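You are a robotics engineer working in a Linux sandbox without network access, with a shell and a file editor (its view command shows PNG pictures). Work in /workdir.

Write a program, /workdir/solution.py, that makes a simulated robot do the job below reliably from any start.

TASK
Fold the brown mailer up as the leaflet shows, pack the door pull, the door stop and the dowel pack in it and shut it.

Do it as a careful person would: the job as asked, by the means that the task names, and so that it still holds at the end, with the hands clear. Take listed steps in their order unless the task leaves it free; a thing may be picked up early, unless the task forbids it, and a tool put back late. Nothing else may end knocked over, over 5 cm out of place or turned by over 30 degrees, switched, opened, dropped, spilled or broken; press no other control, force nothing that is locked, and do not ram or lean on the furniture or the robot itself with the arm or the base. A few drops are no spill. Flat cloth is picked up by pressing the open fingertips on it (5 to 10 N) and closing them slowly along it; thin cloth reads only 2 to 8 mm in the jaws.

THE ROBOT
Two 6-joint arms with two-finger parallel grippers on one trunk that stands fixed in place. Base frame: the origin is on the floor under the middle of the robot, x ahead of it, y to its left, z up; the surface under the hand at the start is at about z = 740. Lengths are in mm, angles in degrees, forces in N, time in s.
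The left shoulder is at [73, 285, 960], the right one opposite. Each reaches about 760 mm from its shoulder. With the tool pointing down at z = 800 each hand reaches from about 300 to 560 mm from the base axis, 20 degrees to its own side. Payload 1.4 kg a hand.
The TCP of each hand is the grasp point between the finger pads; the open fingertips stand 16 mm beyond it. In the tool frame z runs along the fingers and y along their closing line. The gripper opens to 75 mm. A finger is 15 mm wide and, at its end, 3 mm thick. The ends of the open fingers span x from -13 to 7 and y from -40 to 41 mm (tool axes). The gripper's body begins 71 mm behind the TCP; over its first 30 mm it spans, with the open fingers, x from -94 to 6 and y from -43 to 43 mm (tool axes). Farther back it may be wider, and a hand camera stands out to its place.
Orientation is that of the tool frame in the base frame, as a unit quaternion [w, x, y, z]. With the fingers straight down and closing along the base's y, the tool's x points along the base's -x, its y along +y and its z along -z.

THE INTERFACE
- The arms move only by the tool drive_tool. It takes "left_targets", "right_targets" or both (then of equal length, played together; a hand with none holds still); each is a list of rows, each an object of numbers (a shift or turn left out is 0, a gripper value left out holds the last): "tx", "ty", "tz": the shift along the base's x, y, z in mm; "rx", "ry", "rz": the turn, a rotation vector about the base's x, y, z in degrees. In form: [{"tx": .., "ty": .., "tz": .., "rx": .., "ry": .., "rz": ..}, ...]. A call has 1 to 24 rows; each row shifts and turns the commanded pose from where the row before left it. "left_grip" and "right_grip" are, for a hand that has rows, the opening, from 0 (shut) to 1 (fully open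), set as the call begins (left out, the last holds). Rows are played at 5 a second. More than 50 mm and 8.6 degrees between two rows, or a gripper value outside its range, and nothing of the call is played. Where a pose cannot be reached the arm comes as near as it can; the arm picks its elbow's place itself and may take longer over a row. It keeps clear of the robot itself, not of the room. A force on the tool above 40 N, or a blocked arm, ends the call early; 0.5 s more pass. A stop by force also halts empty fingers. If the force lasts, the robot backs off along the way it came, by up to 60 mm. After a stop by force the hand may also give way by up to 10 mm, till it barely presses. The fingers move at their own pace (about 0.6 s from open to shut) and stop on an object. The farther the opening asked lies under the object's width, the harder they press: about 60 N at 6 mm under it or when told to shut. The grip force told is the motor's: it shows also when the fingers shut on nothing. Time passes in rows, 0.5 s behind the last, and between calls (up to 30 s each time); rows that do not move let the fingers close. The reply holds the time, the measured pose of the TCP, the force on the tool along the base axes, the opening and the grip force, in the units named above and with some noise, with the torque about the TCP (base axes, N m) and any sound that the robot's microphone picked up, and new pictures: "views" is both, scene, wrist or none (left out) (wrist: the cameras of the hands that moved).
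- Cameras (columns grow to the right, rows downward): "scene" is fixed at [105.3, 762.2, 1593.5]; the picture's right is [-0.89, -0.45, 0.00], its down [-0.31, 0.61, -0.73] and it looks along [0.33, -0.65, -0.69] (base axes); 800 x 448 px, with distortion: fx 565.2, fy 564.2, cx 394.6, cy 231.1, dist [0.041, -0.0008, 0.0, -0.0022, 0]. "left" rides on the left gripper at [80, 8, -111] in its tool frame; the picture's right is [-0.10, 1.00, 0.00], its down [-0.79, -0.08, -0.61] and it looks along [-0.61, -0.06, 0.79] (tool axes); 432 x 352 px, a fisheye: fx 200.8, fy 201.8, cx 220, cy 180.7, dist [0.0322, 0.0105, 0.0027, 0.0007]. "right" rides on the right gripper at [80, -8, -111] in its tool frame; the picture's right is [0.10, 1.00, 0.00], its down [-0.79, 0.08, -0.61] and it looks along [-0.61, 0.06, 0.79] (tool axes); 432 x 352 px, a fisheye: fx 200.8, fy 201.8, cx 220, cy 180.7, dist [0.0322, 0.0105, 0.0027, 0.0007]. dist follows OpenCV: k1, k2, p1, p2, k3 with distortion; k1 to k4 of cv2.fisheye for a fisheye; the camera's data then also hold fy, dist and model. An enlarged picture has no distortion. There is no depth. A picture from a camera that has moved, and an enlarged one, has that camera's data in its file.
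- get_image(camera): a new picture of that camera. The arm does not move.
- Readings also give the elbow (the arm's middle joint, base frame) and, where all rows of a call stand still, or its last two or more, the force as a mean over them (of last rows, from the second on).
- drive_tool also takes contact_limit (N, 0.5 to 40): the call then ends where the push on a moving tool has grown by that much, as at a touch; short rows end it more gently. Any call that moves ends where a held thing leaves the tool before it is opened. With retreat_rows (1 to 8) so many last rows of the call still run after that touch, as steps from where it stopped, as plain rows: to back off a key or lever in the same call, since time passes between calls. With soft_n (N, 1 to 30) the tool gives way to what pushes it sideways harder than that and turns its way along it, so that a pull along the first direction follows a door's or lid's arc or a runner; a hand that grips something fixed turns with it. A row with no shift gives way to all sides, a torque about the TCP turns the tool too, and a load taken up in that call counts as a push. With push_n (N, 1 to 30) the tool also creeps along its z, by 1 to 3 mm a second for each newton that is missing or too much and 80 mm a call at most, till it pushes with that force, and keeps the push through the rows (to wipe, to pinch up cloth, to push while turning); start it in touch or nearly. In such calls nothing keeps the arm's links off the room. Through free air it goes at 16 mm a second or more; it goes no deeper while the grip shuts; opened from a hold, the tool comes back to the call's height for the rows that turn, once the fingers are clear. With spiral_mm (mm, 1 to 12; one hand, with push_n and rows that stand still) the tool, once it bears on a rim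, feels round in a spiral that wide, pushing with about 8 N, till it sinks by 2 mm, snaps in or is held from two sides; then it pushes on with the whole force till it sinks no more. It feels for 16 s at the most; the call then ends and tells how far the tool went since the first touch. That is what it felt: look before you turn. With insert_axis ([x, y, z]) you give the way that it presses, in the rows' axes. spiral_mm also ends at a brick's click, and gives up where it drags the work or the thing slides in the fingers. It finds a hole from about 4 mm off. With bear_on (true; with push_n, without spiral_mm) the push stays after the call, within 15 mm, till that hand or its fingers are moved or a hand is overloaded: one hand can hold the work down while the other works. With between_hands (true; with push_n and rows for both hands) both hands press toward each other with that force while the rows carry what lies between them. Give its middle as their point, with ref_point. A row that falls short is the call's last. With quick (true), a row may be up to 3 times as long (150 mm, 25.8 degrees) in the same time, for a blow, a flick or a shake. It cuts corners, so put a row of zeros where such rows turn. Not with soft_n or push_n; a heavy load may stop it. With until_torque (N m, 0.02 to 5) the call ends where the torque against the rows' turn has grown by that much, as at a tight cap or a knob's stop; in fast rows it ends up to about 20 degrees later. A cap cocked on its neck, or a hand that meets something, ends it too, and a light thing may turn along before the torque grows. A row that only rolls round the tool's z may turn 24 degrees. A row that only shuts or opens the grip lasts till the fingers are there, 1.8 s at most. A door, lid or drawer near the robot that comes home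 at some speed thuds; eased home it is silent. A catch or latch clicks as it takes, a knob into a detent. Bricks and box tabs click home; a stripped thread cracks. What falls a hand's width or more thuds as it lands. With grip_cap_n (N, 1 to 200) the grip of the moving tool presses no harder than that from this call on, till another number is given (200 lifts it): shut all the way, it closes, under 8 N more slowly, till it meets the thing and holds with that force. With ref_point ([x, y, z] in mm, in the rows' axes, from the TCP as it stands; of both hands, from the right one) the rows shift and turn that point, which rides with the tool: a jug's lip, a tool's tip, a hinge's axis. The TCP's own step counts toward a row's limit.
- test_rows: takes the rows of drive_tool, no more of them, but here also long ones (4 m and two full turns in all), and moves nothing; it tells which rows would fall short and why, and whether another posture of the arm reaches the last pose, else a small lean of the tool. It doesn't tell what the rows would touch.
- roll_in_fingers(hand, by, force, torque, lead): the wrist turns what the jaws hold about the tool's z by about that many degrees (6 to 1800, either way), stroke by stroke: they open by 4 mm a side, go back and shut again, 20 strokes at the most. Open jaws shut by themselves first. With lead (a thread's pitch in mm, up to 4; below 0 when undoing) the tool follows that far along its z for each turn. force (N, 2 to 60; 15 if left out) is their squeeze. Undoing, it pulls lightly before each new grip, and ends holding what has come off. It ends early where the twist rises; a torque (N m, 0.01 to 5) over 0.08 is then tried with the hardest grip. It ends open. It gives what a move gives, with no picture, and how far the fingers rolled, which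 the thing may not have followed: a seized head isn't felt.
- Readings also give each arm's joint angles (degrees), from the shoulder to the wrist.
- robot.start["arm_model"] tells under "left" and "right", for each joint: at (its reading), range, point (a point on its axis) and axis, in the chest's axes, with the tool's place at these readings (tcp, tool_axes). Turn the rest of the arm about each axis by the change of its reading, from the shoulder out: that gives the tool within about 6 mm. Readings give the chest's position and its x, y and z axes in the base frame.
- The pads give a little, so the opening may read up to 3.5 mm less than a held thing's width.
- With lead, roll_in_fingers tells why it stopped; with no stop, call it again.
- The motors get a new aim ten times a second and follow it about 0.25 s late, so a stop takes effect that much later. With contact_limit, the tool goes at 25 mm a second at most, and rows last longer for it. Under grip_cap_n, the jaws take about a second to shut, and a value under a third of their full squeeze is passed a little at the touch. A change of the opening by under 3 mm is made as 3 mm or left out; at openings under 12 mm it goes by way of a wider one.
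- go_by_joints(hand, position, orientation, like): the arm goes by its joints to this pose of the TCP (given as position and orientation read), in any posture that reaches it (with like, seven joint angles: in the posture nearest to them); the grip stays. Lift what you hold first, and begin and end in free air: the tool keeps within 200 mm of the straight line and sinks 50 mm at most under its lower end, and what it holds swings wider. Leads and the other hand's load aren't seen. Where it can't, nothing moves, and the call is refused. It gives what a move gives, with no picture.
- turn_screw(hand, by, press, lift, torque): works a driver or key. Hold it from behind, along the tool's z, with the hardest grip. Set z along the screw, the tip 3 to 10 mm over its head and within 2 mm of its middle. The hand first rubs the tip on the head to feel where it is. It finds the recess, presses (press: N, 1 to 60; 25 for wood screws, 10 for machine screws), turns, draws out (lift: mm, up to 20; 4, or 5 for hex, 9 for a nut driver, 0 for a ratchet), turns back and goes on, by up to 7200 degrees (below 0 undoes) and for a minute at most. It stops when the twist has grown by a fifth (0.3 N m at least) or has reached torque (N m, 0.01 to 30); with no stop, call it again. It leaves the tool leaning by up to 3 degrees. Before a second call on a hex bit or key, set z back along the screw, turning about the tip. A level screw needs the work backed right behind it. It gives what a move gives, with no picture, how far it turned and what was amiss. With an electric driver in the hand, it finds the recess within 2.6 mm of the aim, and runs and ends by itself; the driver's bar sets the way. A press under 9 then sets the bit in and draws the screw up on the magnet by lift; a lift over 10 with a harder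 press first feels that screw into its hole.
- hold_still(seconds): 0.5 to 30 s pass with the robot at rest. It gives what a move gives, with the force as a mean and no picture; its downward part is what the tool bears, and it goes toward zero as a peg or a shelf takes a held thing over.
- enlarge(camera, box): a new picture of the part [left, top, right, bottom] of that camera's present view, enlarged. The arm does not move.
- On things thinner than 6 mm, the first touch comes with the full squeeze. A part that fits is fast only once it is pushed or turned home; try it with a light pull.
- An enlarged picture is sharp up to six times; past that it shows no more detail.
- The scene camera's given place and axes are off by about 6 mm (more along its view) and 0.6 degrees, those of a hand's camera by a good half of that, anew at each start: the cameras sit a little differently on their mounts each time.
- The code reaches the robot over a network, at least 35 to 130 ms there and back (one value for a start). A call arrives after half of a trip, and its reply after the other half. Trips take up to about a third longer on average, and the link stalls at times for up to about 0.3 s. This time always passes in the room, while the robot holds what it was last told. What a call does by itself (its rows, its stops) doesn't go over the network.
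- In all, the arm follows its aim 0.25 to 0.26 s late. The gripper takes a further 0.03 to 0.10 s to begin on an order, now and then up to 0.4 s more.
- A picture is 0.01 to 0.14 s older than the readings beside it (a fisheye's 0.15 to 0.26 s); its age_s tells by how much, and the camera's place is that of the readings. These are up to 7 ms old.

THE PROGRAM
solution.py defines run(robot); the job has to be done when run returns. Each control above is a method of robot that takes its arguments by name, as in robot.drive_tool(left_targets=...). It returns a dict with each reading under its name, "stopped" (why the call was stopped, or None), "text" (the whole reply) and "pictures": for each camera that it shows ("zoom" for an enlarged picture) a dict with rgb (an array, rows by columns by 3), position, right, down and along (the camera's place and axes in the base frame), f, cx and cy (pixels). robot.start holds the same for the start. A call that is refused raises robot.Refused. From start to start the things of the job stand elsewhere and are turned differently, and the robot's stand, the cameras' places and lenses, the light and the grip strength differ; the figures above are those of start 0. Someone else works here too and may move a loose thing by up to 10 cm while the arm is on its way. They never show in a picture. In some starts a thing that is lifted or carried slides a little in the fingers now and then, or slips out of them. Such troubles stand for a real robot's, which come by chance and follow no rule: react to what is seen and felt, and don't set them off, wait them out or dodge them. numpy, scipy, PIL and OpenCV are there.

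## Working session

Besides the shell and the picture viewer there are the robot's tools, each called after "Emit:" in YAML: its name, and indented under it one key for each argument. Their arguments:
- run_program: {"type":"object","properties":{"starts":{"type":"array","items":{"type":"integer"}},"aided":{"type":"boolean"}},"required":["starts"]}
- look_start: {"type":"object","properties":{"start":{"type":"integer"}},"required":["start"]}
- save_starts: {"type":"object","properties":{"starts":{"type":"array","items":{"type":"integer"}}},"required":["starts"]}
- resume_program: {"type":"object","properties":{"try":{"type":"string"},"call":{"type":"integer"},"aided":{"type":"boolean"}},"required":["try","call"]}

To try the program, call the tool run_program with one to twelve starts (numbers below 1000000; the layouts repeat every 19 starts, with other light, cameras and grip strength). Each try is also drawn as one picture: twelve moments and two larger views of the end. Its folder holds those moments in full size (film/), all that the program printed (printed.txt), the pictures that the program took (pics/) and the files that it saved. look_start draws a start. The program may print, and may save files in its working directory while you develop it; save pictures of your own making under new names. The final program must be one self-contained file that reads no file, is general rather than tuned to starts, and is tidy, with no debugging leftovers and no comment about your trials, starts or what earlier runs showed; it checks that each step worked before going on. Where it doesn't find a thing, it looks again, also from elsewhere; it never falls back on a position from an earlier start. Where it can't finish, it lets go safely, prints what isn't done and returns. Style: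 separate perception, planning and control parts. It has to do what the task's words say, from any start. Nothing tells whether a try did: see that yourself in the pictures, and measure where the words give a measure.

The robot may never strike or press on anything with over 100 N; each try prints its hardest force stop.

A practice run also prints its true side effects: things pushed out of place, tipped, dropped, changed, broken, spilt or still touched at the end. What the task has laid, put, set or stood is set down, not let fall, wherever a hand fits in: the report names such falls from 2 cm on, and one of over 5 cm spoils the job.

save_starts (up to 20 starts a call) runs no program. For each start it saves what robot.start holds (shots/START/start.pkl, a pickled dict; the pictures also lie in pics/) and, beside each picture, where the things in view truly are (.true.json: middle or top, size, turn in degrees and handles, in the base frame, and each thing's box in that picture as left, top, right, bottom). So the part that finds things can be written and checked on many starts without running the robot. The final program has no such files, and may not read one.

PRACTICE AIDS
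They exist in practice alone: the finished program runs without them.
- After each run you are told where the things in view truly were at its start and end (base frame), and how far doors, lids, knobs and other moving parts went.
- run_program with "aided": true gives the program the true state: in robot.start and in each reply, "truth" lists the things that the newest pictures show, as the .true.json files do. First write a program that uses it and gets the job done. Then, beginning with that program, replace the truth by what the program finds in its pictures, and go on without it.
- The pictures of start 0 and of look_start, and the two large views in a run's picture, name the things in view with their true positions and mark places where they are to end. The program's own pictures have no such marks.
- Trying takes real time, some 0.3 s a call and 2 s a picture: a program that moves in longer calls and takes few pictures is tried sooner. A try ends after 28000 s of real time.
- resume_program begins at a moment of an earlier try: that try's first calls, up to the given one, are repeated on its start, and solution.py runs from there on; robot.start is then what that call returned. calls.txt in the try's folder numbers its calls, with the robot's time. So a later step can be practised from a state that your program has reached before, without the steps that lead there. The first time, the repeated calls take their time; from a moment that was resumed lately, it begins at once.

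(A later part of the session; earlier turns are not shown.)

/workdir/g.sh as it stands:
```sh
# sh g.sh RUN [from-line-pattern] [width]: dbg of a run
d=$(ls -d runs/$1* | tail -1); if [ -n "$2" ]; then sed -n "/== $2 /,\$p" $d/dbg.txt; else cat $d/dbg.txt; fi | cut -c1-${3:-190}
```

Emit:
run_program:
  starts: [21,35,30,28,19,25,32,29]
  aided: true

```text
start 21: the program ran to its end; ended at 496 s after 206 calls; force stops 0; side effects: none; picture: runs/091_start21/film.png
truly, at the start (base frame, mm): brown mailer middle [381.0, -34.0, 741.0], turned 21.0 degrees; door pull middle [468.0, 334.0, 748.0], turned 106.0 degrees; brown mailer inside top [380.0, -30.0, 743.0], turned 21.0 degrees; door stop middle [218.0, -373.0, 748.0], turned -53.0 degrees; dowel pack middle [570.0, -373.0, 748.0], turned -101.0 degrees; brown mailer left front ear middle [293.0, -175.0, 741.0], turned to -0.0 degrees (shut 90.0, open 0.0); brown mailer front wall middle [418.0, -128.0, 741.0], turned to 0.0 degrees (shut 90.0, open 0.0); brown mailer left outer wall middle [246.0, -87.0, 741.0], turned to 0.0 degrees (shut 90.0, open 0.0); brown mailer left wall top middle [209.0, -102.0, 741.0], turned to 0.0 degrees (shut 90.0, open 0.0); brown mailer left inner wall middle [172.0, -116.0, 741.0], turned to 0.0 degrees (shut 90.0, open 0.0); brown mailer tuck flap middle [274.0, 240.0, 741.0], turned to -0.0 degrees (shut 90.0, open 0.0); leaflet middle [652.0, 355.0, 873.0], turned -91.0 degrees; brown mailer left back ear middle [220.0, 9.0, 741.0], turned to 0.0 degrees (shut 90.0, open 0.0); brown mailer right front ear middle [542.0, -78.0, 741.0], turned to -0.0 degrees (shut 90.0, open 0.0); brown mailer right lid wing middle [424.0, 197.0, 741.0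], turned to 0.0 degrees (shut 90.0, open 0.0); brown mailer back wall middle [344.0, 60.0, 741.0], turned to -0.0 degrees (shut 90.0, open 0.0)
truly, at the end (base frame, mm): brown mailer middle [293.0, -133.0, 742.0], turned -86.0 degrees; door pull middle [390.0, 456.0, 748.0], turned -5.0 degrees; brown mailer inside top [297.0, -133.0, 743.0], turned -86.0 degrees; door stop middle [218.0, -373.0, 748.0], turned -53.0 degrees; dowel pack middle [478.0, -487.0, 748.0], turned -25.0 degrees; brown mailer right inner wall middle [308.0, -356.0, 742.0], turned to 0.0 degrees (shut 90.0, open 0.0); brown mailer right wall top middle [306.0, -317.0, 742.0], turned to 0.1 degrees (shut 90.0, open 0.0); brown mailer right outer wall middle [303.0, -277.0, 742.0], turned to 0.0 degrees (shut 90.0, open 0.0); brown mailer right front ear middle [203.0, -273.0, 742.0], turned to 0.0 degrees (shut 90.0, open 0.0); brown mailer right back ear middle [401.0, -259.0, 742.0], turned to 0.1 degrees (shut 90.0, open 0.0); brown mailer right lid wing middle [501.0, -243.0, 742.0], turned to 0.0 degrees (shut 90.0, open 0.0); brown mailer front wall middle [193.0, -140.0, 742.0], turned to 0.0 degrees (shut 90.0, open 0.0); leaflet middle [652.0, 355.0, 873.0], turned -91.0 degrees; brown mailer back wall middle [393.0, -126.0, 742.0], turned to -0.0 degrees (shut 90.0, open 0.0); brown mailer left inner wall middle [278.0, 91.0, 742.0], turned to -0.0 degrees (shut 90.0, open 0.0)
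truly, parts that move: brown mailer left front ear turns from 90 (shut) to 0 (open) degrees: -0 at the start, -0 to -0 on the way, 0 at the end; brown mailer front wall turns from 90 (shut) to 0 (open) degrees: 0 at the start, 0 to 0 on the way, 0 at the end; brown mailer left outer wall turns from 90 (shut) to 0 (open) degrees: 0 at the start, 0 to 0 on the way, 0 at the end; brown mailer left wall top turns from 90 (shut) to 0 (open) degrees: 0 at the start, 0 to 0.1 on the way, 0 at the end; brown mailer left inner wall turns from 90 (shut) to 0 (open) degrees: 0 at the start, 0 to 0 on the way, -0 at the end; brown mailer tuck flap turns from 90 (shut) to 0 (open) degrees: -0 at the start, -0 to -0 on the way, 0 at the end; brown mailer left back ear turns from 90 (shut) to 0 (open) degrees: 0 at the start, 0 to 0 on the way, 0 at the end; brown mailer right front ear turns from 90 (shut) to 0 (open) degrees: -0 at the start, -0 to -0 on the way, 0 at the end
Stopped, because a move was cut short. Not done: slide the mailer into reach; lift the front wall; lift the back wall; fold the back wall up; fold the front wall up; fold the right back ear in; fold the right front ear in; fold the left back ear in; fold the left front ear in; roll the left side wall over and click it home; roll the right side wall over and click it home; pack the door pull; pack the door stop; pack the dowel pack; shut the lid.

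start 35: the program ran to its end; ended at 595 s after 255 calls; force stops 0; side effects: fittings right dust is still touched; fittings right inner is still touched; picture: runs/091_start35/film.png
truly, at the start (base frame, mm): brown mailer middle [493.0, -71.0, 741.0], turned 154.0 degrees; door pull middle [527.0, 212.0, 748.0], turned -147.0 degrees; brown mailer inside top [491.0, -75.0, 743.0], turned 154.0 degrees; door stop middle [488.0, -489.0, 748.0], turned -29.0 degrees; dowel pack middle [620.0, -494.0, 748.0], turned -170.0 degrees; brown mailer tuck flap middle [363.0, -336.0, 741.0], turned to -0.0 degrees (shut 90.0, open 0.0); brown mailer right front ear middle [417.0, 77.0, 741.0], turned to -0.0 degrees (shut 90.0, open 0.0); brown mailer right lid wing middle [293.0, -196.0, 741.0], turned to 0.0 degrees (shut 90.0, open 0.0); brown mailer lid middle [405.0, -250.0, 741.0], turned to -0.0 degrees (shut 90.0, open 0.0); brown mailer right inner wall middle [292.0, 28.0, 741.0], turned to -0.0 degrees (shut 90.0, open 0.0); brown mailer right wall top middle [327.0, 10.0, 741.0], turned to 0.0 degrees (shut 90.0, open 0.0)
truly, at the end (base frame, mm): brown mailer middle [311.0, 27.0, 760.0], turned -176.0 degrees; brown mailer inside top [312.0, 23.0, 760.0], turned -176.0 degrees; door stop middle [488.0, -489.0, 748.0], turned -29.0 degrees; dowel pack middle [620.0, -494.0, 748.0], turned -170.0 degrees; brown mailer tuck flap middle [277.0, -225.0, 866.0], turned to 1.1 degrees (shut 90.0, open 0.0); brown mailer lid middle [296.0, -147.0, 816.0], turned to -0.3 degrees (shut 90.0, open 0.0); brown mailer left lid wing middle [408.0, -140.0, 869.0], turned to 1.1 degrees (shut 90.0, open 0.0); brown mailer right lid wing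 middle [191.0, -138.0, 790.0], turned to 72.2 degrees (shut 90.0, open 0.0); brown mailer front wall middle [288.0, 114.0, 798.0], turned to 28.2 degrees (shut 90.0, open 0.0); brown mailer left front ear middle [409.0, 121.0, 854.0], turned to -1.3 degrees (shut 90.0, open 0.0); brown mailer right front ear middle [168.0, 105.0, 740.0], turned to -0.0 degrees (shut 90.0, open 0.0)
truly, parts that move: brown mailer tuck flap turns from 90 (shut) to 0 (open) degrees: -0 at the start, -3 to 1.1 on the way, 1.1 at the end; brown mailer right front ear turns from 90 (shut) to 0 (open) degrees: -0 at the start, -0 to -0 on the way, -0 at the end; brown mailer right lid wing turns from 90 (shut) to 0 (open) degrees: 0 at the start, 0 to 99.9 on the way, 72.2 at the end; brown mailer lid turns from 90 (shut) to 0 (open) degrees: -0 at the start, -0.9 to 3.7 on the way, -0.3 at the end; brown mailer right inner wall turns from 90 (shut) to 0 (open) degrees: -0 at the start, -0 to -0 on the way, -0 at the end; brown mailer right wall top turns from 90 (shut) to 0 (open) degrees: 0 at the start, 0 to 0.3 on the way, 0.1 at the end; brown mailer left lid wing turns from 90 (shut) to 0 (open) degrees: 0 at the start, 0 to 1.6 on the way, 1.1 at the end; brown mailer back wall turns from 90 (shut) to 0 (open) degrees: -0 at the start, -0 to 125.3 on the way, 51 at the end
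Stopped, because the mailer cannot be made out. Not done: fold the back wall up; fold the front wall up; fold the right back ear in; fold the right front ear in; fold the left back ear in; fold the left front ear in; roll the left side wall over and click it home; roll the right side wall over and click it home; pack the door pull; pack the door stop; pack the dowel pack; shut the lid.

start 30: the program ran to its end; ended at 459 s after 199 calls; force stops 0; side effects: none; picture: runs/091_start30/film.png
truly, at the start (base frame, mm): brown mailer middle [489.0, -19.0, 741.0], turned 130.0 degrees; door pull middle [545.0, 238.0, 748.0], turned -53.0 degrees; brown mailer inside top [486.0, -22.0, 743.0], turned 130.0 degrees; door stop middle [419.0, -429.0, 748.0], turned -135.0 degrees; dowel pack middle [718.0, -415.0, 748.0], turned -90.0 degrees; brown mailer lid middle [338.0, -149.0, 741.0], turned to -0.0 degrees (shut 90.0, open 0.0); brown mailer tuck flap middle [265.0, -210.0, 741.0], turned to -0.0 degrees (shut 90.0, open 0.0); brown mailer left lid wing middle [418.0, -244.0, 741.0], turned to 0.0 degrees (shut 90.0, open 0.0); brown mailer back wall middle [413.0, -85.0, 741.0], turned to -0.0 degrees (shut 90.0, open 0.0); brown mailer left back ear middle [501.0, -186.0, 741.0], turned to 0.0 degrees (shut 90.0, open 0.0); brown mailer right lid wing middle [257.0, -54.0, 741.0], turned to 0.0 degrees (shut 90.0, open 0.0); brown mailer right back ear middle [327.0, 18.0, 741.0], turned to 0.0 degrees (shut 90.0, open 0.0); brown mailer left outer wall middle [583.0, -130.0, 741.0], turned to 0.0 degrees (shut 90.0, open 0.0); brown mailer left wall top middle [609.0, -160.0, 741.0], turned to 0.0 degrees (shut 90.0, open 0.0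); brown mailer right inner wall middle [344.0, 151.0, 741.0], turned to 0.0 degrees (shut 90.0, open 0.0); brown mailer left inner wall middle [635.0, -190.0, 741.0], turned to 0.0 degrees (shut 90.0, open 0.0)
truly, at the end (base frame, mm): brown mailer middle [438.0, -34.0, 741.0], turned -140.0 degrees; brown mailer inside top [440.0, -37.0, 743.0], turned -140.0 degrees; door stop middle [419.0, -429.0, 748.0], turned -135.0 degrees; dowel pack middle [718.0, -415.0, 748.0], turned -90.0 degrees; brown mailer right lid wing middle [388.0, -168.0, 877.0], turned to 0.5 degrees (shut 90.0, open 0.0); brown mailer right inner wall middle [266.0, -178.0, 742.0], turned to -0.0 degrees (shut 90.0, open 0.0); brown mailer right back ear middle [383.0, -175.0, 776.0], turned to -13.9 degrees (shut 90.0, open 0.0); brown mailer right wall top middle [296.0, -153.0, 742.0], turned to 0.0 degrees (shut 90.0, open 0.0); brown mailer right outer wall middle [327.0, -127.0, 741.0], turned to -0.0 degrees (shut 90.0, open 0.0); brown mailer tuck flap middle [486.0, -91.0, 972.0], turned to 0.0 degrees (shut 90.0, open 0.0); brown mailer right front ear middle [291.0, -67.0, 776.0], turned to -1.0 degrees (shut 90.0, open 0.0); brown mailer lid middle [483.0, -88.0, 877.0], turned to 0.9 degrees (shut 90.0, open 0.0)
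truly, parts that move: brown mailer lid turns from 90 (shut) to 0 (open) degrees: -0 at the start, -1.4 to 3.9 on the way, 0.9 at the end; brown mailer tuck flap turns from 90 (shut) to 0 (open) degrees: -0 at the start, -0 to -0 on the way, 0 at the end; brown mailer left lid wing turns from 90 (shut) to 0 (open) degrees: 0 at the start, 0 to 0 on the way, 0 at the end; brown mailer back wall turns from 90 (shut) to 0 (open) degrees: -0 at the start, -0 to 148.9 on the way, 86.9 at the end; brown mailer left back ear turns from 90 (shut) to 0 (open) degrees: 0 at the start, -14 to 0.1 on the way, -13.9 at the end; brown mailer right lid wing turns from 90 (shut) to 0 (open) degrees: 0 at the start, 0 to 0.5 on the way, 0.5 at the end; brown mailer right back ear turns from 90 (shut) to 0 (open) degrees: 0 at the start, -31.3 to 5.7 on the way, -13.9 at the end; brown mailer left outer wall turns from 90 (shut) to 0 (open) degrees: 0 at the start, 0 to 0.1 on the way, -0 at the end
Stopped, because the left arm cannot reach there. Not done: fold the right back ear in; fold the right front ear in; fold the left back ear in; fold the left front ear in; roll the left side wall over and click it home; roll the right side wall over and click it home; pack the door pull; pack the door stop; pack the dowel pack; shut the lid.

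start 28: the program ran to its end; ended at 741 s after 302 calls; force stops 0; side effects: none; picture: runs/091_start28/film.png
truly, at the start (base frame, mm): brown mailer middle [402.0, 36.0, 741.0], turned 24.0 degrees; door pull middle [512.0, 413.0, 748.0], turned -178.0 degrees; brown mailer inside top [400.0, 40.0, 743.0], turned 24.0 degrees; door stop middle [385.0, -252.0, 748.0], turned -24.0 degrees; dowel pack middle [632.0, -178.0, 748.0], turned -175.0 degrees; brown mailer left front ear middle [320.0, -109.0, 741.0], turned to -0.0 degrees (shut 90.0, open 0.0); brown mailer left outer wall middle [269.0, -23.0, 741.0], turned to -0.0 degrees (shut 90.0, open 0.0); brown mailer left wall top middle [233.0, -39.0, 741.0], turned to 0.0 degrees (shut 90.0, open 0.0); brown mailer left inner wall middle [197.0, -55.0, 741.0], turned to 0.0 degrees (shut 90.0, open 0.0); brown mailer front wall middle [443.0, -55.0, 741.0], turned to 0.0 degrees (shut 90.0, open 0.0); brown mailer lid middle [320.0, 218.0, 741.0], turned to -0.0 degrees (shut 90.0, open 0.0); brown mailer back wall middle [361.0, 128.0, 741.0], turned to -0.0 degrees (shut 90.0, open 0.0); brown mailer left lid wing middle [207.0, 168.0, 741.0], turned to 0.0 degrees (shut 90.0, open 0.0); brown mailer left back ear middle [239.0, 72.0, 741.0], turned to 0.0 degrees (shut 90.0, open 0.0); brown mailer tuck flap middle [282.0, 305.0, 741.0], turned to -0.0 degrees (shut 90.0, open 0.0); brown mailer right lid wing middle [434.0, 269.0, 741.0], turned to 0.0 degrees (shut 90.0, open 0.0)
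truly, at the end (base frame, mm): brown mailer middle [390.0, 70.0, 742.0], turned -167.0 degrees; door pull middle [512.0, 413.0, 748.0], turned -178.0 degrees; brown mailer inside top [390.0, 66.0, 743.0], turned -167.0 degrees; door stop middle [250.0, -504.0, 748.0], turned 78.0 degrees; dowel pack middle [394.0, -546.0, 748.0], turned 144.0 degrees; brown mailer front wall middle [369.0, 159.0, 765.0], turned to 39.6 degrees (shut 90.0, open 0.0); brown mailer right front ear middle [239.0, 129.0, 764.0], turned to -0.0 degrees (shut 90.0, open 0.0); brown mailer right lid wing middle [299.0, -97.0, 852.0], turned to -1.5 degrees (shut 90.0, open 0.0); brown mailer tuck flap middle [432.0, -122.0, 931.0], turned to 0.6 degrees (shut 90.0, open 0.0); brown mailer left front ear middle [500.0, 188.0, 763.0], turned to -1.3 degrees (shut 90.0, open 0.0)
truly, parts that move: brown mailer left front ear turns from 90 (shut) to 0 (open) degrees: -0 at the start, -6.2 to 0.1 on the way, -1.3 at the end; brown mailer left outer wall turns from 90 (shut) to 0 (open) degrees: -0 at the start, -0 to 0.1 on the way, 0 at the end; brown mailer left wall top turns from 90 (shut) to 0 (open) degrees: 0 at the start, -0.1 to 0.1 on the way, -0.1 at the end; brown mailer left inner wall turns from 90 (shut) to 0 (open) degrees: 0 at the start, 0 to 0.1 on the way, 0.1 at the end; brown mailer front wall turns from 90 (shut) to 0 (open) degrees: 0 at the start, 0 to 91.5 on the way, 39.6 at the end; brown mailer lid turns from 90 (shut) to 0 (open) degrees: -0 at the start, -1.6 to 4.1 on the way, 0.2 at the end; brown mailer back wall turns from 90 (shut) to 0 (open) degrees: -0 at the start, -0 to 124.4 on the way, 54.8 at the end; brown mailer left lid wing turns from 90 (shut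) to 0 (open) degrees: 0 at the start, 0 to 0 on the way, 0 at the end
Stopped, because the mailer cannot be slid to where it is to be folded. Not done: fold the back wall up; fold the front wall up; fold the right back ear in; fold the right front ear in; fold the left back ear in; fold the left front ear in; roll the left side wall over and click it home; roll the right side wall over and click it home; pack the door pull; pack the door stop; pack the dowel pack; shut the lid.

start 19: the program ran to its end; ended at 1287 s after 549 calls; force stops 0; side effects: none; picture: runs/091_start19/film.png
truly, at the start (base frame, mm): brown mailer middle [299.0, -92.0, 741.0], turned -79.0 degrees; door pull middle [461.0, 186.0, 748.0], turned -121.0 degrees; brown mailer inside top [303.0, -91.0, 743.0], turned -79.0 degrees; door stop middle [433.0, -444.0, 748.0], turned -87.0 degrees; dowel pack middle [536.0, -273.0, 748.0], turned 114.0 degrees; brown mailer left outer wall middle [271.0, 51.0, 741.0], turned to 0.0 degrees (shut 90.0, open 0.0); brown mailer left front ear middle [176.0, 20.0, 741.0], turned to -0.0 degrees (shut 90.0, open 0.0); brown mailer left wall top middle [263.0, 90.0, 741.0], turned to 0.0 degrees (shut 90.0, open 0.0); brown mailer front wall middle [201.0, -111.0, 741.0], turned to 0.0 degrees (shut 90.0, open 0.0); brown mailer left back ear middle [370.0, 59.0, 741.0], turned to 0.0 degrees (shut 90.0, open 0.0); brown mailer left inner wall middle [255.0, 128.0, 741.0], turned to 0.0 degrees (shut 90.0, open 0.0); brown mailer back wall middle [398.0, -72.0, 741.0], turned to -0.0 degrees (shut 90.0, open 0.0); brown mailer right outer wall middle [328.0, -234.0, 741.0], turned to -0.0 degrees (shut 90.0, open 0.0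); brown mailer right wall top middle [336.0, -273.0, 741.0], turned to 0.0 degrees (shut 90.0, open 0.0); brown mailer right inner wall middle [344.0, -311.0, 741.0], turned to 0.0 degrees (shut 90.0, open 0.0); brown mailer right front ear middle [229.0, -242.0, 741.0], turned to -0.0 degrees (shut 90.0, open 0.0)
truly, at the end (base frame, mm): brown mailer middle [610.0, -137.0, 741.0], turned -69.0 degrees; door pull middle [568.0, -153.0, 751.0], turned -69.0 degrees; brown mailer inside top [614.0, -136.0, 743.0], turned -69.0 degrees; door stop middle [612.0, -176.0, 751.0], turned 129.0 degrees; dowel pack middle [625.0, -81.0, 751.0], turned -68.0 degrees; brown mailer tuck flap middle [554.0, -159.0, 793.0], turned to 92.6 degrees (shut 90.0, open 0.0)
truly, parts that move: brown mailer left outer wall turns from 90 (shut) to 0 (open) degrees: 0 at the start, 0 to 90.3 on the way, 89.6 at the end; brown mailer left front ear turns from 90 (shut) to 0 (open) degrees: -0 at the start, -13.2 to 153.1 on the way, 89.6 at the end; brown mailer left wall top turns from 90 (shut) to 0 (open) degrees: 0 at the start, 0 to 99 on the way, 89.5 at the end; brown mailer front wall turns from 90 (shut) to 0 (open) degrees: 0 at the start, 0 to 141.4 on the way, 89.1 at the end; brown mailer left back ear turns from 90 (shut) to 0 (open) degrees: 0 at the start, -17.1 to 143.3 on the way, 89.6 at the end; brown mailer left inner wall turns from 90 (shut) to 0 (open) degrees: 0 at the start, 0 to 110 on the way, 89.9 at the end; brown mailer back wall turns from 90 (shut) to 0 (open) degrees: -0 at the start, -0 to 151.5 on the way, 89.9 at the end; brown mailer right outer wall turns from 90 (shut) to 0 (open) degrees: -0 at the start, -0 to 90.4 on the way, 89.6 at the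 end
The mailer is folded, packed and shut.

start 25: the program ran to its end; ended at 729 s after 311 calls; force stops 0; side effects: none; picture: runs/091_start25/film.png
truly, at the start (base frame, mm): brown mailer middle [382.0, -18.0, 741.0], turned -46.0 degrees; door pull middle [469.0, 416.0, 748.0], turned -95.0 degrees; brown mailer inside top [385.0, -15.0, 743.0], turned -46.0 degrees; door stop middle [324.0, -284.0, 748.0], turned -139.0 degrees; dowel pack middle [658.0, -227.0, 748.0], turned 120.0 degrees; brown mailer left outer wall middle [281.0, 86.0, 741.0], turned to 0.0 degrees (shut 90.0, open 0.0); brown mailer left wall top middle [253.0, 115.0, 741.0], turned to 0.0 degrees (shut 90.0, open 0.0); brown mailer left back ear middle [359.0, 147.0, 741.0], turned to 0.0 degrees (shut 90.0, open 0.0); brown mailer left inner wall middle [225.0, 143.0, 741.0], turned to 0.0 degrees (shut 90.0, open 0.0); brown mailer left front ear middle [218.0, 9.0, 741.0], turned to -0.0 degrees (shut 90.0, open 0.0); brown mailer left lid wing middle [438.0, 211.0, 741.0], turned to 0.0 degrees (shut 90.0, open 0.0); brown mailer back wall middle [454.0, 53.0, 741.0], turned to -0.0 degrees (shut 90.0, open 0.0); brown mailer front wall middle [310.0, -88.0, 741.0], turned to 0.0 degrees (shut 90.0, open 0.0); brown mailer lid middle [525.0, 122.0, 741.0], turned to -0.0 degrees (shut 90.0, open 0.0); brown mailer tuck flap middle [593.0, 189.0, 741.0], turned to -0.0 degrees (shut 90.0, open 0.0); brown mailer right back ear middle [547.0, -44.0, 741.0], turned to 0.0 degrees (shut 90.0, open 0.0)
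truly, at the end (base frame, mm): brown mailer middle [371.0, 67.0, 768.0], turned -140.0 degrees; door pull middle [415.0, 481.0, 748.0], turned 57.0 degrees; brown mailer inside top [374.0, 64.0, 768.0], turned -140.0 degrees; door stop middle [320.0, -395.0, 748.0], turned 161.0 degrees; dowel pack middle [487.0, -459.0, 748.0], turned -170.0 degrees; brown mailer left front ear middle [426.0, 210.0, 825.0], turned to 0.0 degrees (shut 90.0, open 0.0); brown mailer front wall middle [323.0, 126.0, 826.0], turned to 37.1 degrees (shut 90.0, open 0.0); brown mailer right lid wing middle [399.0, -162.0, 742.0], turned to 1.2 degrees (shut 90.0, open 0.0)
truly, parts that move: brown mailer left outer wall turns from 90 (shut) to 0 (open) degrees: 0 at the start, 0 to 5.4 on the way, 0.3 at the end; brown mailer left wall top turns from 90 (shut) to 0 (open) degrees: 0 at the start, 0 to 0.2 on the way, 0.2 at the end; brown mailer left back ear turns from 90 (shut) to 0 (open) degrees: 0 at the start, 0 to 0.4 on the way, 0.4 at the end; brown mailer left inner wall turns from 90 (shut) to 0 (open) degrees: 0 at the start, 0 to 0.1 on the way, 0.1 at the end; brown mailer left front ear turns from 90 (shut) to 0 (open) degrees: -0 at the start, -3.9 to 0.7 on the way, 0 at the end; brown mailer left lid wing turns from 90 (shut) to 0 (open) degrees: 0 at the start, 0 to 0 on the way, -0 at the end; brown mailer back wall turns from 90 (shut) to 0 (open) degrees: -0 at the start, -0 to 60.9 on the way, 23.9 at the end; brown mailer front wall turns from 90 (shut) to 0 (open) degrees: 0 at the start, 0 to 86.7 on the way, 37.1 at the end
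Stopped, because the mailer cannot be made out. Not done: fold the back wall up; fold the front wall up; fold the right back ear in; fold the right front ear in; fold the left back ear in; fold the left front ear in; roll the left side wall over and click it home; roll the right side wall over and click it home; pack the door pull; pack the door stop; pack the dowel pack; shut the lid.

start 32: the program ran to its end; ended at 1141 s after 471 calls; force stops 0; side effects: none; picture: runs/091_start32/film.png
truly, at the start (base frame, mm): brown mailer middle [391.0, -43.0, 741.0], turned -131.0 degrees; door pull middle [493.0, 400.0, 748.0], turned -93.0 degrees; brown mailer inside top [394.0, -46.0, 743.0], turned -131.0 degrees; door stop middle [296.0, -409.0, 748.0], turned -58.0 degrees; dowel pack middle [652.0, -384.0, 748.0], turned -60.0 degrees; brown mailer right back ear middle [377.0, -209.0, 741.0], turned to 0.0 degrees (shut 90.0, open 0.0); brown mailer front wall middle [315.0, 23.0, 741.0], turned to 0.0 degrees (shut 90.0, open 0.0); brown mailer left front ear middle [405.0, 123.0, 741.0], turned to -0.0 degrees (shut 90.0, open 0.0); brown mailer right wall top middle [268.0, -182.0, 741.0], turned to 0.0 degrees (shut 90.0, open 0.0); brown mailer right inner wall middle [242.0, -211.0, 741.0], turned to 0.0 degrees (shut 90.0, open 0.0); brown mailer right outer wall middle [295.0, -152.0, 741.0], turned to 0.0 degrees (shut 90.0, open 0.0); brown mailer right lid wing middle [458.0, -268.0, 741.0], turned to 0.0 degrees (shut 90.0, open 0.0); brown mailer left outer wall middle [486.0, 66.0, 741.0], turned to 0.0 degrees (shut 90.0, open 0.0); brown mailer right front ear middle [228.0, -78.0, 741.0], turned to -0.0 degrees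 (shut 90.0, open 0.0); brown mailer left wall top middle [513.0, 96.0, 741.0], turned to 0.0 degrees (shut 90.0, open 0.0); brown mailer back wall middle [466.0, -109.0, 741.0], turned to -0.0 degrees (shut 90.0, open 0.0)
truly, at the end (base frame, mm): brown mailer middle [603.0, -175.0, 741.0], turned -72.0 degrees; door pull middle [560.0, -183.0, 751.0], turned -72.0 degrees; brown mailer inside top [606.0, -174.0, 743.0], turned -72.0 degrees; door stop middle [607.0, -211.0, 751.0], turned 124.0 degrees; dowel pack middle [619.0, -124.0, 751.0], turned 109.0 degrees; brown mailer tuck flap middle [551.0, -192.0, 837.0], turned to 102.4 degrees (shut 90.0, open 0.0)
truly, parts that move: brown mailer right back ear turns from 90 (shut) to 0 (open) degrees: 0 at the start, -43.3 to 150 on the way, 89.6 at the end; brown mailer front wall turns from 90 (shut) to 0 (open) degrees: 0 at the start, 0 to 140.4 on the way, 88.9 at the end; brown mailer left front ear turns from 90 (shut) to 0 (open) degrees: -0 at the start, -11.1 to 151.4 on the way, 89.6 at the end; brown mailer right wall top turns from 90 (shut) to 0 (open) degrees: 0 at the start, 0 to 99.3 on the way, 89.1 at the end; brown mailer right inner wall turns from 90 (shut) to 0 (open) degrees: 0 at the start, 0 to 110.5 on the way, 90.3 at the end; brown mailer right outer wall turns from 90 (shut) to 0 (open) degrees: 0 at the start, 0 to 90.3 on the way, 89.6 at the end; brown mailer right lid wing turns from 90 (shut) to 0 (open) degrees: 0 at the start, -4.5 to 95.5 on the way, 88.7 at the end; brown mailer left outer wall turns from 90 (shut) to 0 (open) degrees: 0 at the start, 0 to 90.3 on the way, 89.6 at the end
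The mailer is folded, packed and shut.

start 29: the program ran to its end; ended at 594 s after 246 calls; force stops 0; side effects: none; picture: runs/091_start29/film.png
truly, at the start (base frame, mm): brown mailer middle [464.0, 186.0, 741.0], turned 154.0 degrees; door pull middle [502.0, 425.0, 748.0], turned -131.0 degrees; brown mailer inside top [462.0, 182.0, 743.0], turned 154.0 degrees; door stop middle [545.0, -324.0, 748.0], turned -153.0 degrees; dowel pack middle [394.0, -235.0, 748.0], turned 30.0 degrees; brown mailer tuck flap middle [333.0, -78.0, 741.0], turned to -0.0 degrees (shut 90.0, open 0.0); brown mailer right back ear middle [300.0, 156.0, 741.0], turned to 0.0 degrees (shut 90.0, open 0.0); brown mailer right outer wall middle [334.0, 250.0, 741.0], turned to -0.0 degrees (shut 90.0, open 0.0); brown mailer right wall top middle [298.0, 268.0, 741.0], turned to 0.0 degrees (shut 90.0, open 0.0); brown mailer back wall middle [419.0, 96.0, 741.0], turned to -0.0 degrees (shut 90.0, open 0.0); brown mailer right lid wing middle [264.0, 62.0, 741.0], turned to 0.0 degrees (shut 90.0, open 0.0); brown mailer lid middle [375.0, 7.0, 741.0], turned to -0.0 degrees (shut 90.0, open 0.0); brown mailer right inner wall middle [263.0, 285.0, 741.0], turned to 0.0 degrees (shut 90.0, open 0.0); brown mailer right front ear middle [388.0, 334.0, 741.0], turned to -0.0 degrees (shut 90.0, open 0.0); brown mailer front wall middle [508.0, 276.0, 741.0], turned to 0.0 degrees (shut 90.0, open 0.0); brown mailer left lid wing middle [487.0, -48.0, 741.0], turned to 0.0 degrees (shut 90.0, open 0.0)
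truly, at the end (base frame, mm): brown mailer middle [477.0, -73.0, 741.0], turned -151.0 degrees; door pull middle [450.0, 510.0, 748.0], turned -30.0 degrees; brown mailer inside top [479.0, -76.0, 743.0], turned -151.0 degrees; door stop middle [449.0, -479.0, 748.0], turned 155.0 degrees; dowel pack middle [318.0, -419.0, 748.0], turned -85.0 degrees; brown mailer right lid wing middle [408.0, -204.0, 876.0], turned to 0.4 degrees (shut 90.0, open 0.0); brown mailer right back ear middle [398.0, -204.0, 776.0], turned to -12.8 degrees (shut 90.0, open 0.0); brown mailer right inner wall middle [282.0, -183.0, 742.0], turned to -0.0 degrees (shut 90.0, open 0.0); brown mailer right wall top middle [316.0, -164.0, 742.0], turned to 0.1 degrees (shut 90.0, open 0.0); brown mailer right outer wall middle [351.0, -144.0, 741.0], turned to -0.0 degrees (shut 90.0, open 0.0); brown mailer tuck flap middle [522.0, -152.0, 971.0], turned to 0.0 degrees (shut 90.0, open 0.0); brown mailer lid middle [517.0, -143.0, 876.0], turned to 0.8 degrees (shut 90.0, open 0.0); brown mailer right front ear middle [327.0, -78.0, 776.0], turned to -0.9 degrees (shut 90.0, open 0.0)
truly, parts that move: brown mailer tuck flap turns from 90 (shut) to 0 (open) degrees: -0 at the start, -0 to -0 on the way, 0 at the end; brown mailer right back ear turns from 90 (shut) to 0 (open) degrees: 0 at the start, -29.8 to 6.8 on the way, -12.8 at the end; brown mailer right outer wall turns from 90 (shut) to 0 (open) degrees: -0 at the start, -0 to 0.1 on the way, -0 at the end; brown mailer right wall top turns from 90 (shut) to 0 (open) degrees: 0 at the start, 0 to 0.1 on the way, 0.1 at the end; brown mailer back wall turns from 90 (shut) to 0 (open) degrees: -0 at the start, -0 to 148.6 on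 the way, 82.9 at the end; brown mailer right lid wing turns from 90 (shut) to 0 (open) degrees: 0 at the start, 0 to 0.4 on the way, 0.4 at the end; brown mailer lid turns from 90 (shut) to 0 (open) degrees: -0 at the start, -1 to 4.2 on the way, 0.8 at the end; brown mailer right inner wall turns from 90 (shut) to 0 (open) degrees: 0 at the start, 0 to 0 on the way, -0 at the end
Stopped, because the left arm cannot reach there. Not done: fold the right back ear in; fold the right front ear in; fold the left back ear in; fold the left front ear in; roll the left side wall over and click it home; roll the right side wall over and click it home; pack the door pull; pack the door stop; pack the dowel pack; shut the lid.
```

View /workdir/runs/091_start19/film.png

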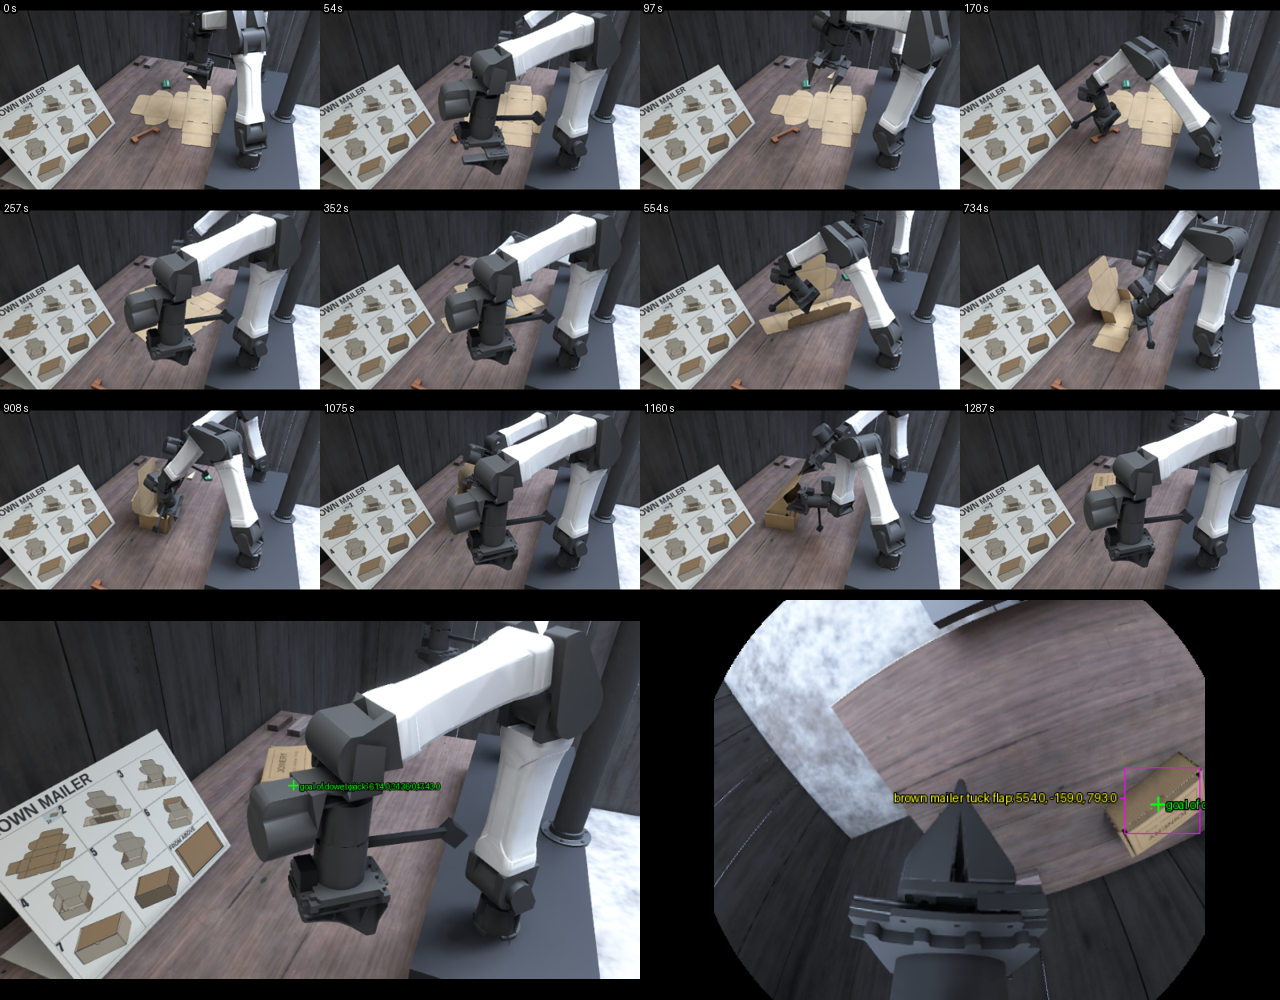

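```bash
cd /workdir; sh g.sh 091_start19 16 220; echo; sh g.sh 091_start32 16 220
```

```text
[388] == 16 pack the door pull  t=932 cpu=50
[390] see q 0.98 458 8 -93 d [-0.3  2.2] -0.4 
[393] ware door pull 489 459 -9 lie 0 d [ 5.6 -3.6] -0.4
[393] transfer left door pull cost 2 end -1 tilt 18 lean 0 put -6 to 427 10 -93
[395] hover:
[395] ware door pull 489 460 -10 lie 0 d [ 6.  -3.8] -0.5
[411]  TRUE 455 9 -93.1 tilt 0 back=89 front=90 Li=90 Lo=90 Lt=90 Ri=89 Ro=90 Rt=90
[411]    true door pull [427.2  10.6 751. ] yaw -89.0 tilt 0 in box [ -0.5 -28.   11. ] 0.0
[411]    true door stop [ 408.5 -466.3  748. ] yaw -87.0 tilt 0
[411]    true dowel pack [ 313.7 -473.6  748. ] yaw 119.0 tilt 0
[411] == 17 pack the door stop  t=978 cpu=51
[415] ware door stop 406 -467 -92 lie 0 d [-1.1  2.1] -0.7
[415] transfer right door stop cost 4 end -1 tilt 18 lean 0 put 12 to 457 -25 101
[417] hover:
[417] ware door stop 406 -470 -92 lie 0 d [-3.6  2.7] -0.9
[431]  TRUE None back=89 Lo=90 Lt=90 Rbe=90 Ri=89
[431]    true door pull [425.2  10.7 751. ] yaw -90.0 tilt 0
[431]    true door stop [456.7 -26.6 751. ] yaw 106.0 tilt 0
[431]    true dowel pack [ 313.7 -473.6  748. ] yaw 119.0 tilt 0
[431] == 18 pack the dowel pack  t=1025 cpu=53
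[434] ware dowel pack 311 -477 115 lie 0 d [ 2.  -4.4] 0.0
[434] transfer right dowel pack cost 8 end 1 tilt 18 lean 0 put 17 to 492 53 -93
[436] hover:
[436] ware dowel pack 310 -477 115 lie 0 d [ 1.1 -4.5] 0.0
[452]  TRUE None back=89 Lo=90 Lt=90 Rbe=90 Ri=89
[452]    true door pull [425.2  10.7 751. ] yaw -90.0 tilt 0
[452]    true dowel pack [490.3  52.2 751. ] yaw -88.0 tilt 0
[452] == 19 shut the lid  t=1075 cpu=55
[454] see Lw/2 Rw/37 lid/62 q 0.94 460 9 -94 d [-0.3  4.6] -0.5 
[455] SETBACK the left arm cannot reach there ['close_box:2556', 'fold_wings:2575', 'approach:1989', 'travel:1246']
[455]  l tip [-447.8 -242.4  217.7] err [-0.1 -4.8 -2.3] [-0.3  0.1  0.3] gap 21.3
[455]  r tip [183.5  74.1 199.6] err [3.  1.1 0.2] [-0.3 -0.3 -0.6] gap 33.3
[456]  TRUE 455 9 -93.1 tilt 0 back=89 front=90 Lt=90 Rbe=90 Ri=89 Ro=90 Rt=90
[456]    true door pull [425.2  10.7 751. ] yaw -90.0 tilt 0 in box [ -0.5 -30.   11. ] -1.0
[456]    true door stop [455.7 -26.5 751. ] yaw 107.0 tilt 0 in box [35.   2.4 11. ] -164.0
[456]    true dowel pack [490.3  52.2 751. ] yaw -88.0 tilt 0 in box [-45.4  32.8  11. ] 1.0
[462] see lid/56 tuck/1 Rw/33 Lw/4 q 0.97 459 8 -94 d [0.6 3.8] -0.5 
[463] SETBACK the left arm cannot reach there ['close_box:2556', 'fold_wings:2575', 'approach:1989', 'travel:1246']
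[463]  l tip [-448.7 -242.   217.9] err [-0.2 -5.2 -2.1] [-0.3  0.1  0.4] gap 21.3
[463]  r tip [183.4  72.7 200.6] err [ 2.9 -0.1  1.1] [-0.4 -0.4 -0.4] gap 33.3
[464]  TRUE 455 9 -93.1 tilt 0 back=89 front=90 Lt=90 Rbe=90 Ri=89 Ro=90 Rt=90
[464]    true door pull [425.2  10.7 751. ] yaw -90.0 tilt 0 in box [ -0.5 -30.   11. ] -1.0
[464]    true door stop [455.7 -26.5 751. ] yaw 107.0 tilt 0 in box [35.   2.4 11. ] -164.0
[464]    true dowel pack [490.3  52.2 751. ] yaw -88.0 tilt 0 in box [-45.4  32.8  11. ] 1.0
[469] see lid/55 tuck/0 Rw/33 Lw/2 q 0.97 459 8 -93 d [0.6 4. ] -0.4 
[473] see lid/118 tuck/1 Rw/29 Lw/24 q 0.89 460 7 -94 d [1.4 4.6] -0.5 Lw=4(0)
[484] see tuck/18 q 0.93 530 18 -87 d [-0.3  2.5] 0.4 lid=40(39) tuck=5(-0) Rw=93(88) Lw=89(90)
[531] see lid/22 tuck/23 q 0.93 581 -183 -74 d [3.2 2.1] -0.7 lid=96(67) tuck=79(102) Rw=93(89) Lw=89(89)
[535] see lid/14 tuck/29 q 0.27 0.86 611 -175 -74 d [3.6 2.9] -0.5 lid=57(85) tuck=130(94) Rw=93(89) Lw=94(89)
[535] SETBACK the lid did not stay shut ['close_box:2561', 'press_lid:2676']
[535]  l tip [-722.3 -160.9  220.2] err [-1.5  2.5  0.2] [0.7 0.6 0.2] gap 12.2
[535]  r tip [ -1.3 -84.7 235.1] err [ 4.  13.2  3.7] [ 3.4 -0.1 -0. ] gap 0.0
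[536]  TRUE 607 -173 -73.1 tilt 0 front=89 Li=90 Lo=90 Lt=90 Lw=89 lid=85 Ri=89 Ro=90 Rt=90 tuck=94
[536]    true door pull [ 563.7 -185.6  751. ] yaw -69.0 tilt 0 in box [ -0.1 -44.9  11. ] 0.0
[536]    true door stop [ 606.  -211.6  751. ] yaw 129.0 tilt 0 in box [ 37.1 -12.1  11. ] -162.0
[536]    true dowel pack [ 625.6 -117.8  751. ] yaw -68.0 tilt 0 in box [-46.9  34.1  11. ] 1.0
[541] see lid/33 tuck/32 Rw/0 Lw/0 q 0.99 609 -176 -74 d [3.8 0.9] -0.6 lid=76(85) tuck=129(94) Rw=110 Lw=120(89)
[545] see lid/40 tuck/12 q 0.99 609 -176 -73 d [3.5 1.2] -0.4 lid=93(86) tuck=84(93) Rw=110 Lw=120(89)
[546]  TRUE 607 -173 -73.1 tilt 0 front=89 Li=90 Lo=90 Lt=90 Lw=89 lid=86 Ri=89 Ro=90 Rt=90 tuck=93
[546]    true door pull [ 563.7 -185.6  751. ] yaw -69.0 tilt 0 in box [ -0.1 -44.9  11. ] 0.0
[546]    true door stop [ 606.  -211.6  751. ] yaw 129.0 tilt 0 in box [ 37.1 -12.1  11. ] -162.0
[546]    true dowel pack [ 625.6 -117.8  751. ] yaw -68.0 tilt 0 in box [-46.9  34.1  11. ] 1.0
[549] END t=1287

[341] == 16 pack the door pull  t=846 cpu=43
[343] see q 0.98 442 21 -87 d [0.2 3.6] 0.4 
[346] ware door pull 452 484 56 lie 0 d [ 2. -3.] 1.2
[346] transfer left door pull cost 2 end -1 tilt 18 lean 0 put -6 to 411 20 -87
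[348] hover:
[348] ware door pull 454 488 55 lie 0 d [-2.  -3.8] 0.7
[362]  TRUE 437 21 -87.5 tilt 0 back=89 front=90 Li=90 Lo=90 Lt=90 Ri=90 Ro=90 Rt=89
[362]    true door pull [404.6  27.5 751. ] yaw -87.0 tilt 0 in box [ -7.7 -31.6  11. ] 0.0
[362]    true door stop [ 290.4 -409.4  748. ] yaw -58.0 tilt 0
[362]    true dowel pack [ 646.7 -387.8  748. ] yaw -60.0 tilt 0
[362] == 17 pack the door stop  t=892 cpu=45
[366] ware door stop 290 -409 -59 lie 0 d [ 0.8 -0.5] -0.6
[366] transfer right door stop cost 6 end -1 tilt 18 lean 0 put 17 to 444 -11 107
[368] hover:
[368] ware door stop 289 -408 -59 lie 0 d [1.5 0.5] -0.2
[382]  TRUE 437 21 -87.5 tilt 0 back=89 Lo=90 Lt=90 Ri=90 Rt=89
[382]    true door pull [404.6  27.5 751. ] yaw -87.0 tilt 0 in box [ -7.7 -31.6  11. ] 0.0
[382]    true door stop [439.2 -11.8 751. ] yaw 109.0 tilt 0 in box [33.1  1.3 11. ] -164.0
[382]    true dowel pack [ 646.7 -387.8  748. ] yaw -60.0 tilt 0
[382] == 18 pack the dowel pack  t=937 cpu=46
[386] ware dowel pack 650 -389 120 lie 0 d [2.5 2.3] -179.1
[386] transfer right dowel pack cost 31 end 1 tilt 28 lean -7 put 17 to 471 70 -87
[388] hover:
[388] ware dowel pack 650 -389 119 lie 0 d [2.4 2.3] -180.0
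[401]  TRUE 439 21 -87.5 tilt 0 back=89 Lo=90 Lt=90 Ri=90 Rt=89
[401]    true door pull [406.6  27.5 751. ] yaw -87.0 tilt 0 in box [ -7.7 -31.6  11. ] 0.0
[401]    true door stop [441.2 -10.9 751. ] yaw 108.0 tilt 0 in box [32.1  1.3 11. ] -165.0
[401]    true dowel pack [471.   66.9 751. ] yaw 93.0 tilt 0 in box [-44.3  34.4  11. ] -180.0
[401] == 19 shut the lid  t=989 cpu=49
[403] see Lw/2 Rw/37 lid/65 q 0.95 444 23 -87 d [-1.6  5.1] 0.7 
[407] see Lw/19 Rw/38 lid/123 q 0.90 443 22 -87 d [-0.2  4.1] 0.7 Rw=-4(0)
[418] see tuck/28 q 0.93 525 17 -86 d [-0.1  2.2] -0.3 lid=41(39) Rw=93(88) Lw=90(89)
[463] see lid/28 tuck/13 q 0.90 578 -186 -73 d [0.2 3.4] 0.8 lid=95(60) tuck=82(105) Rw=93(89) Lw=90(89)
[467] see lid/20 tuck/18 q 0.91 600 -179 -72 d [ 1.  -0.4] 0.5 lid=93(65) tuck=85(102) Rw=93(89) Lw=89(89)
[468]  TRUE 600 -178 -72.5 tilt 0 back=89 front=89 Li=90 Lo=90 Lt=89 Lw=89 lid=65 Ri=90 Ro=90 Rt=89 tuck=102
[468]    true door pull [ 556.6 -186.   751. ] yaw -72.0 tilt 0 in box [ -5.7 -43.4  11. ] 0.0
[468]    true door stop [ 603.3 -214.4  751. ] yaw 124.0 tilt 0 in box [35.5 -7.3 11. ] -164.0
[468]    true dowel pack [ 616.1 -127.5  751. ] yaw 109.0 tilt 0 in box [-43.6  31.   11. ] -179.0
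[471] END t=1141
```

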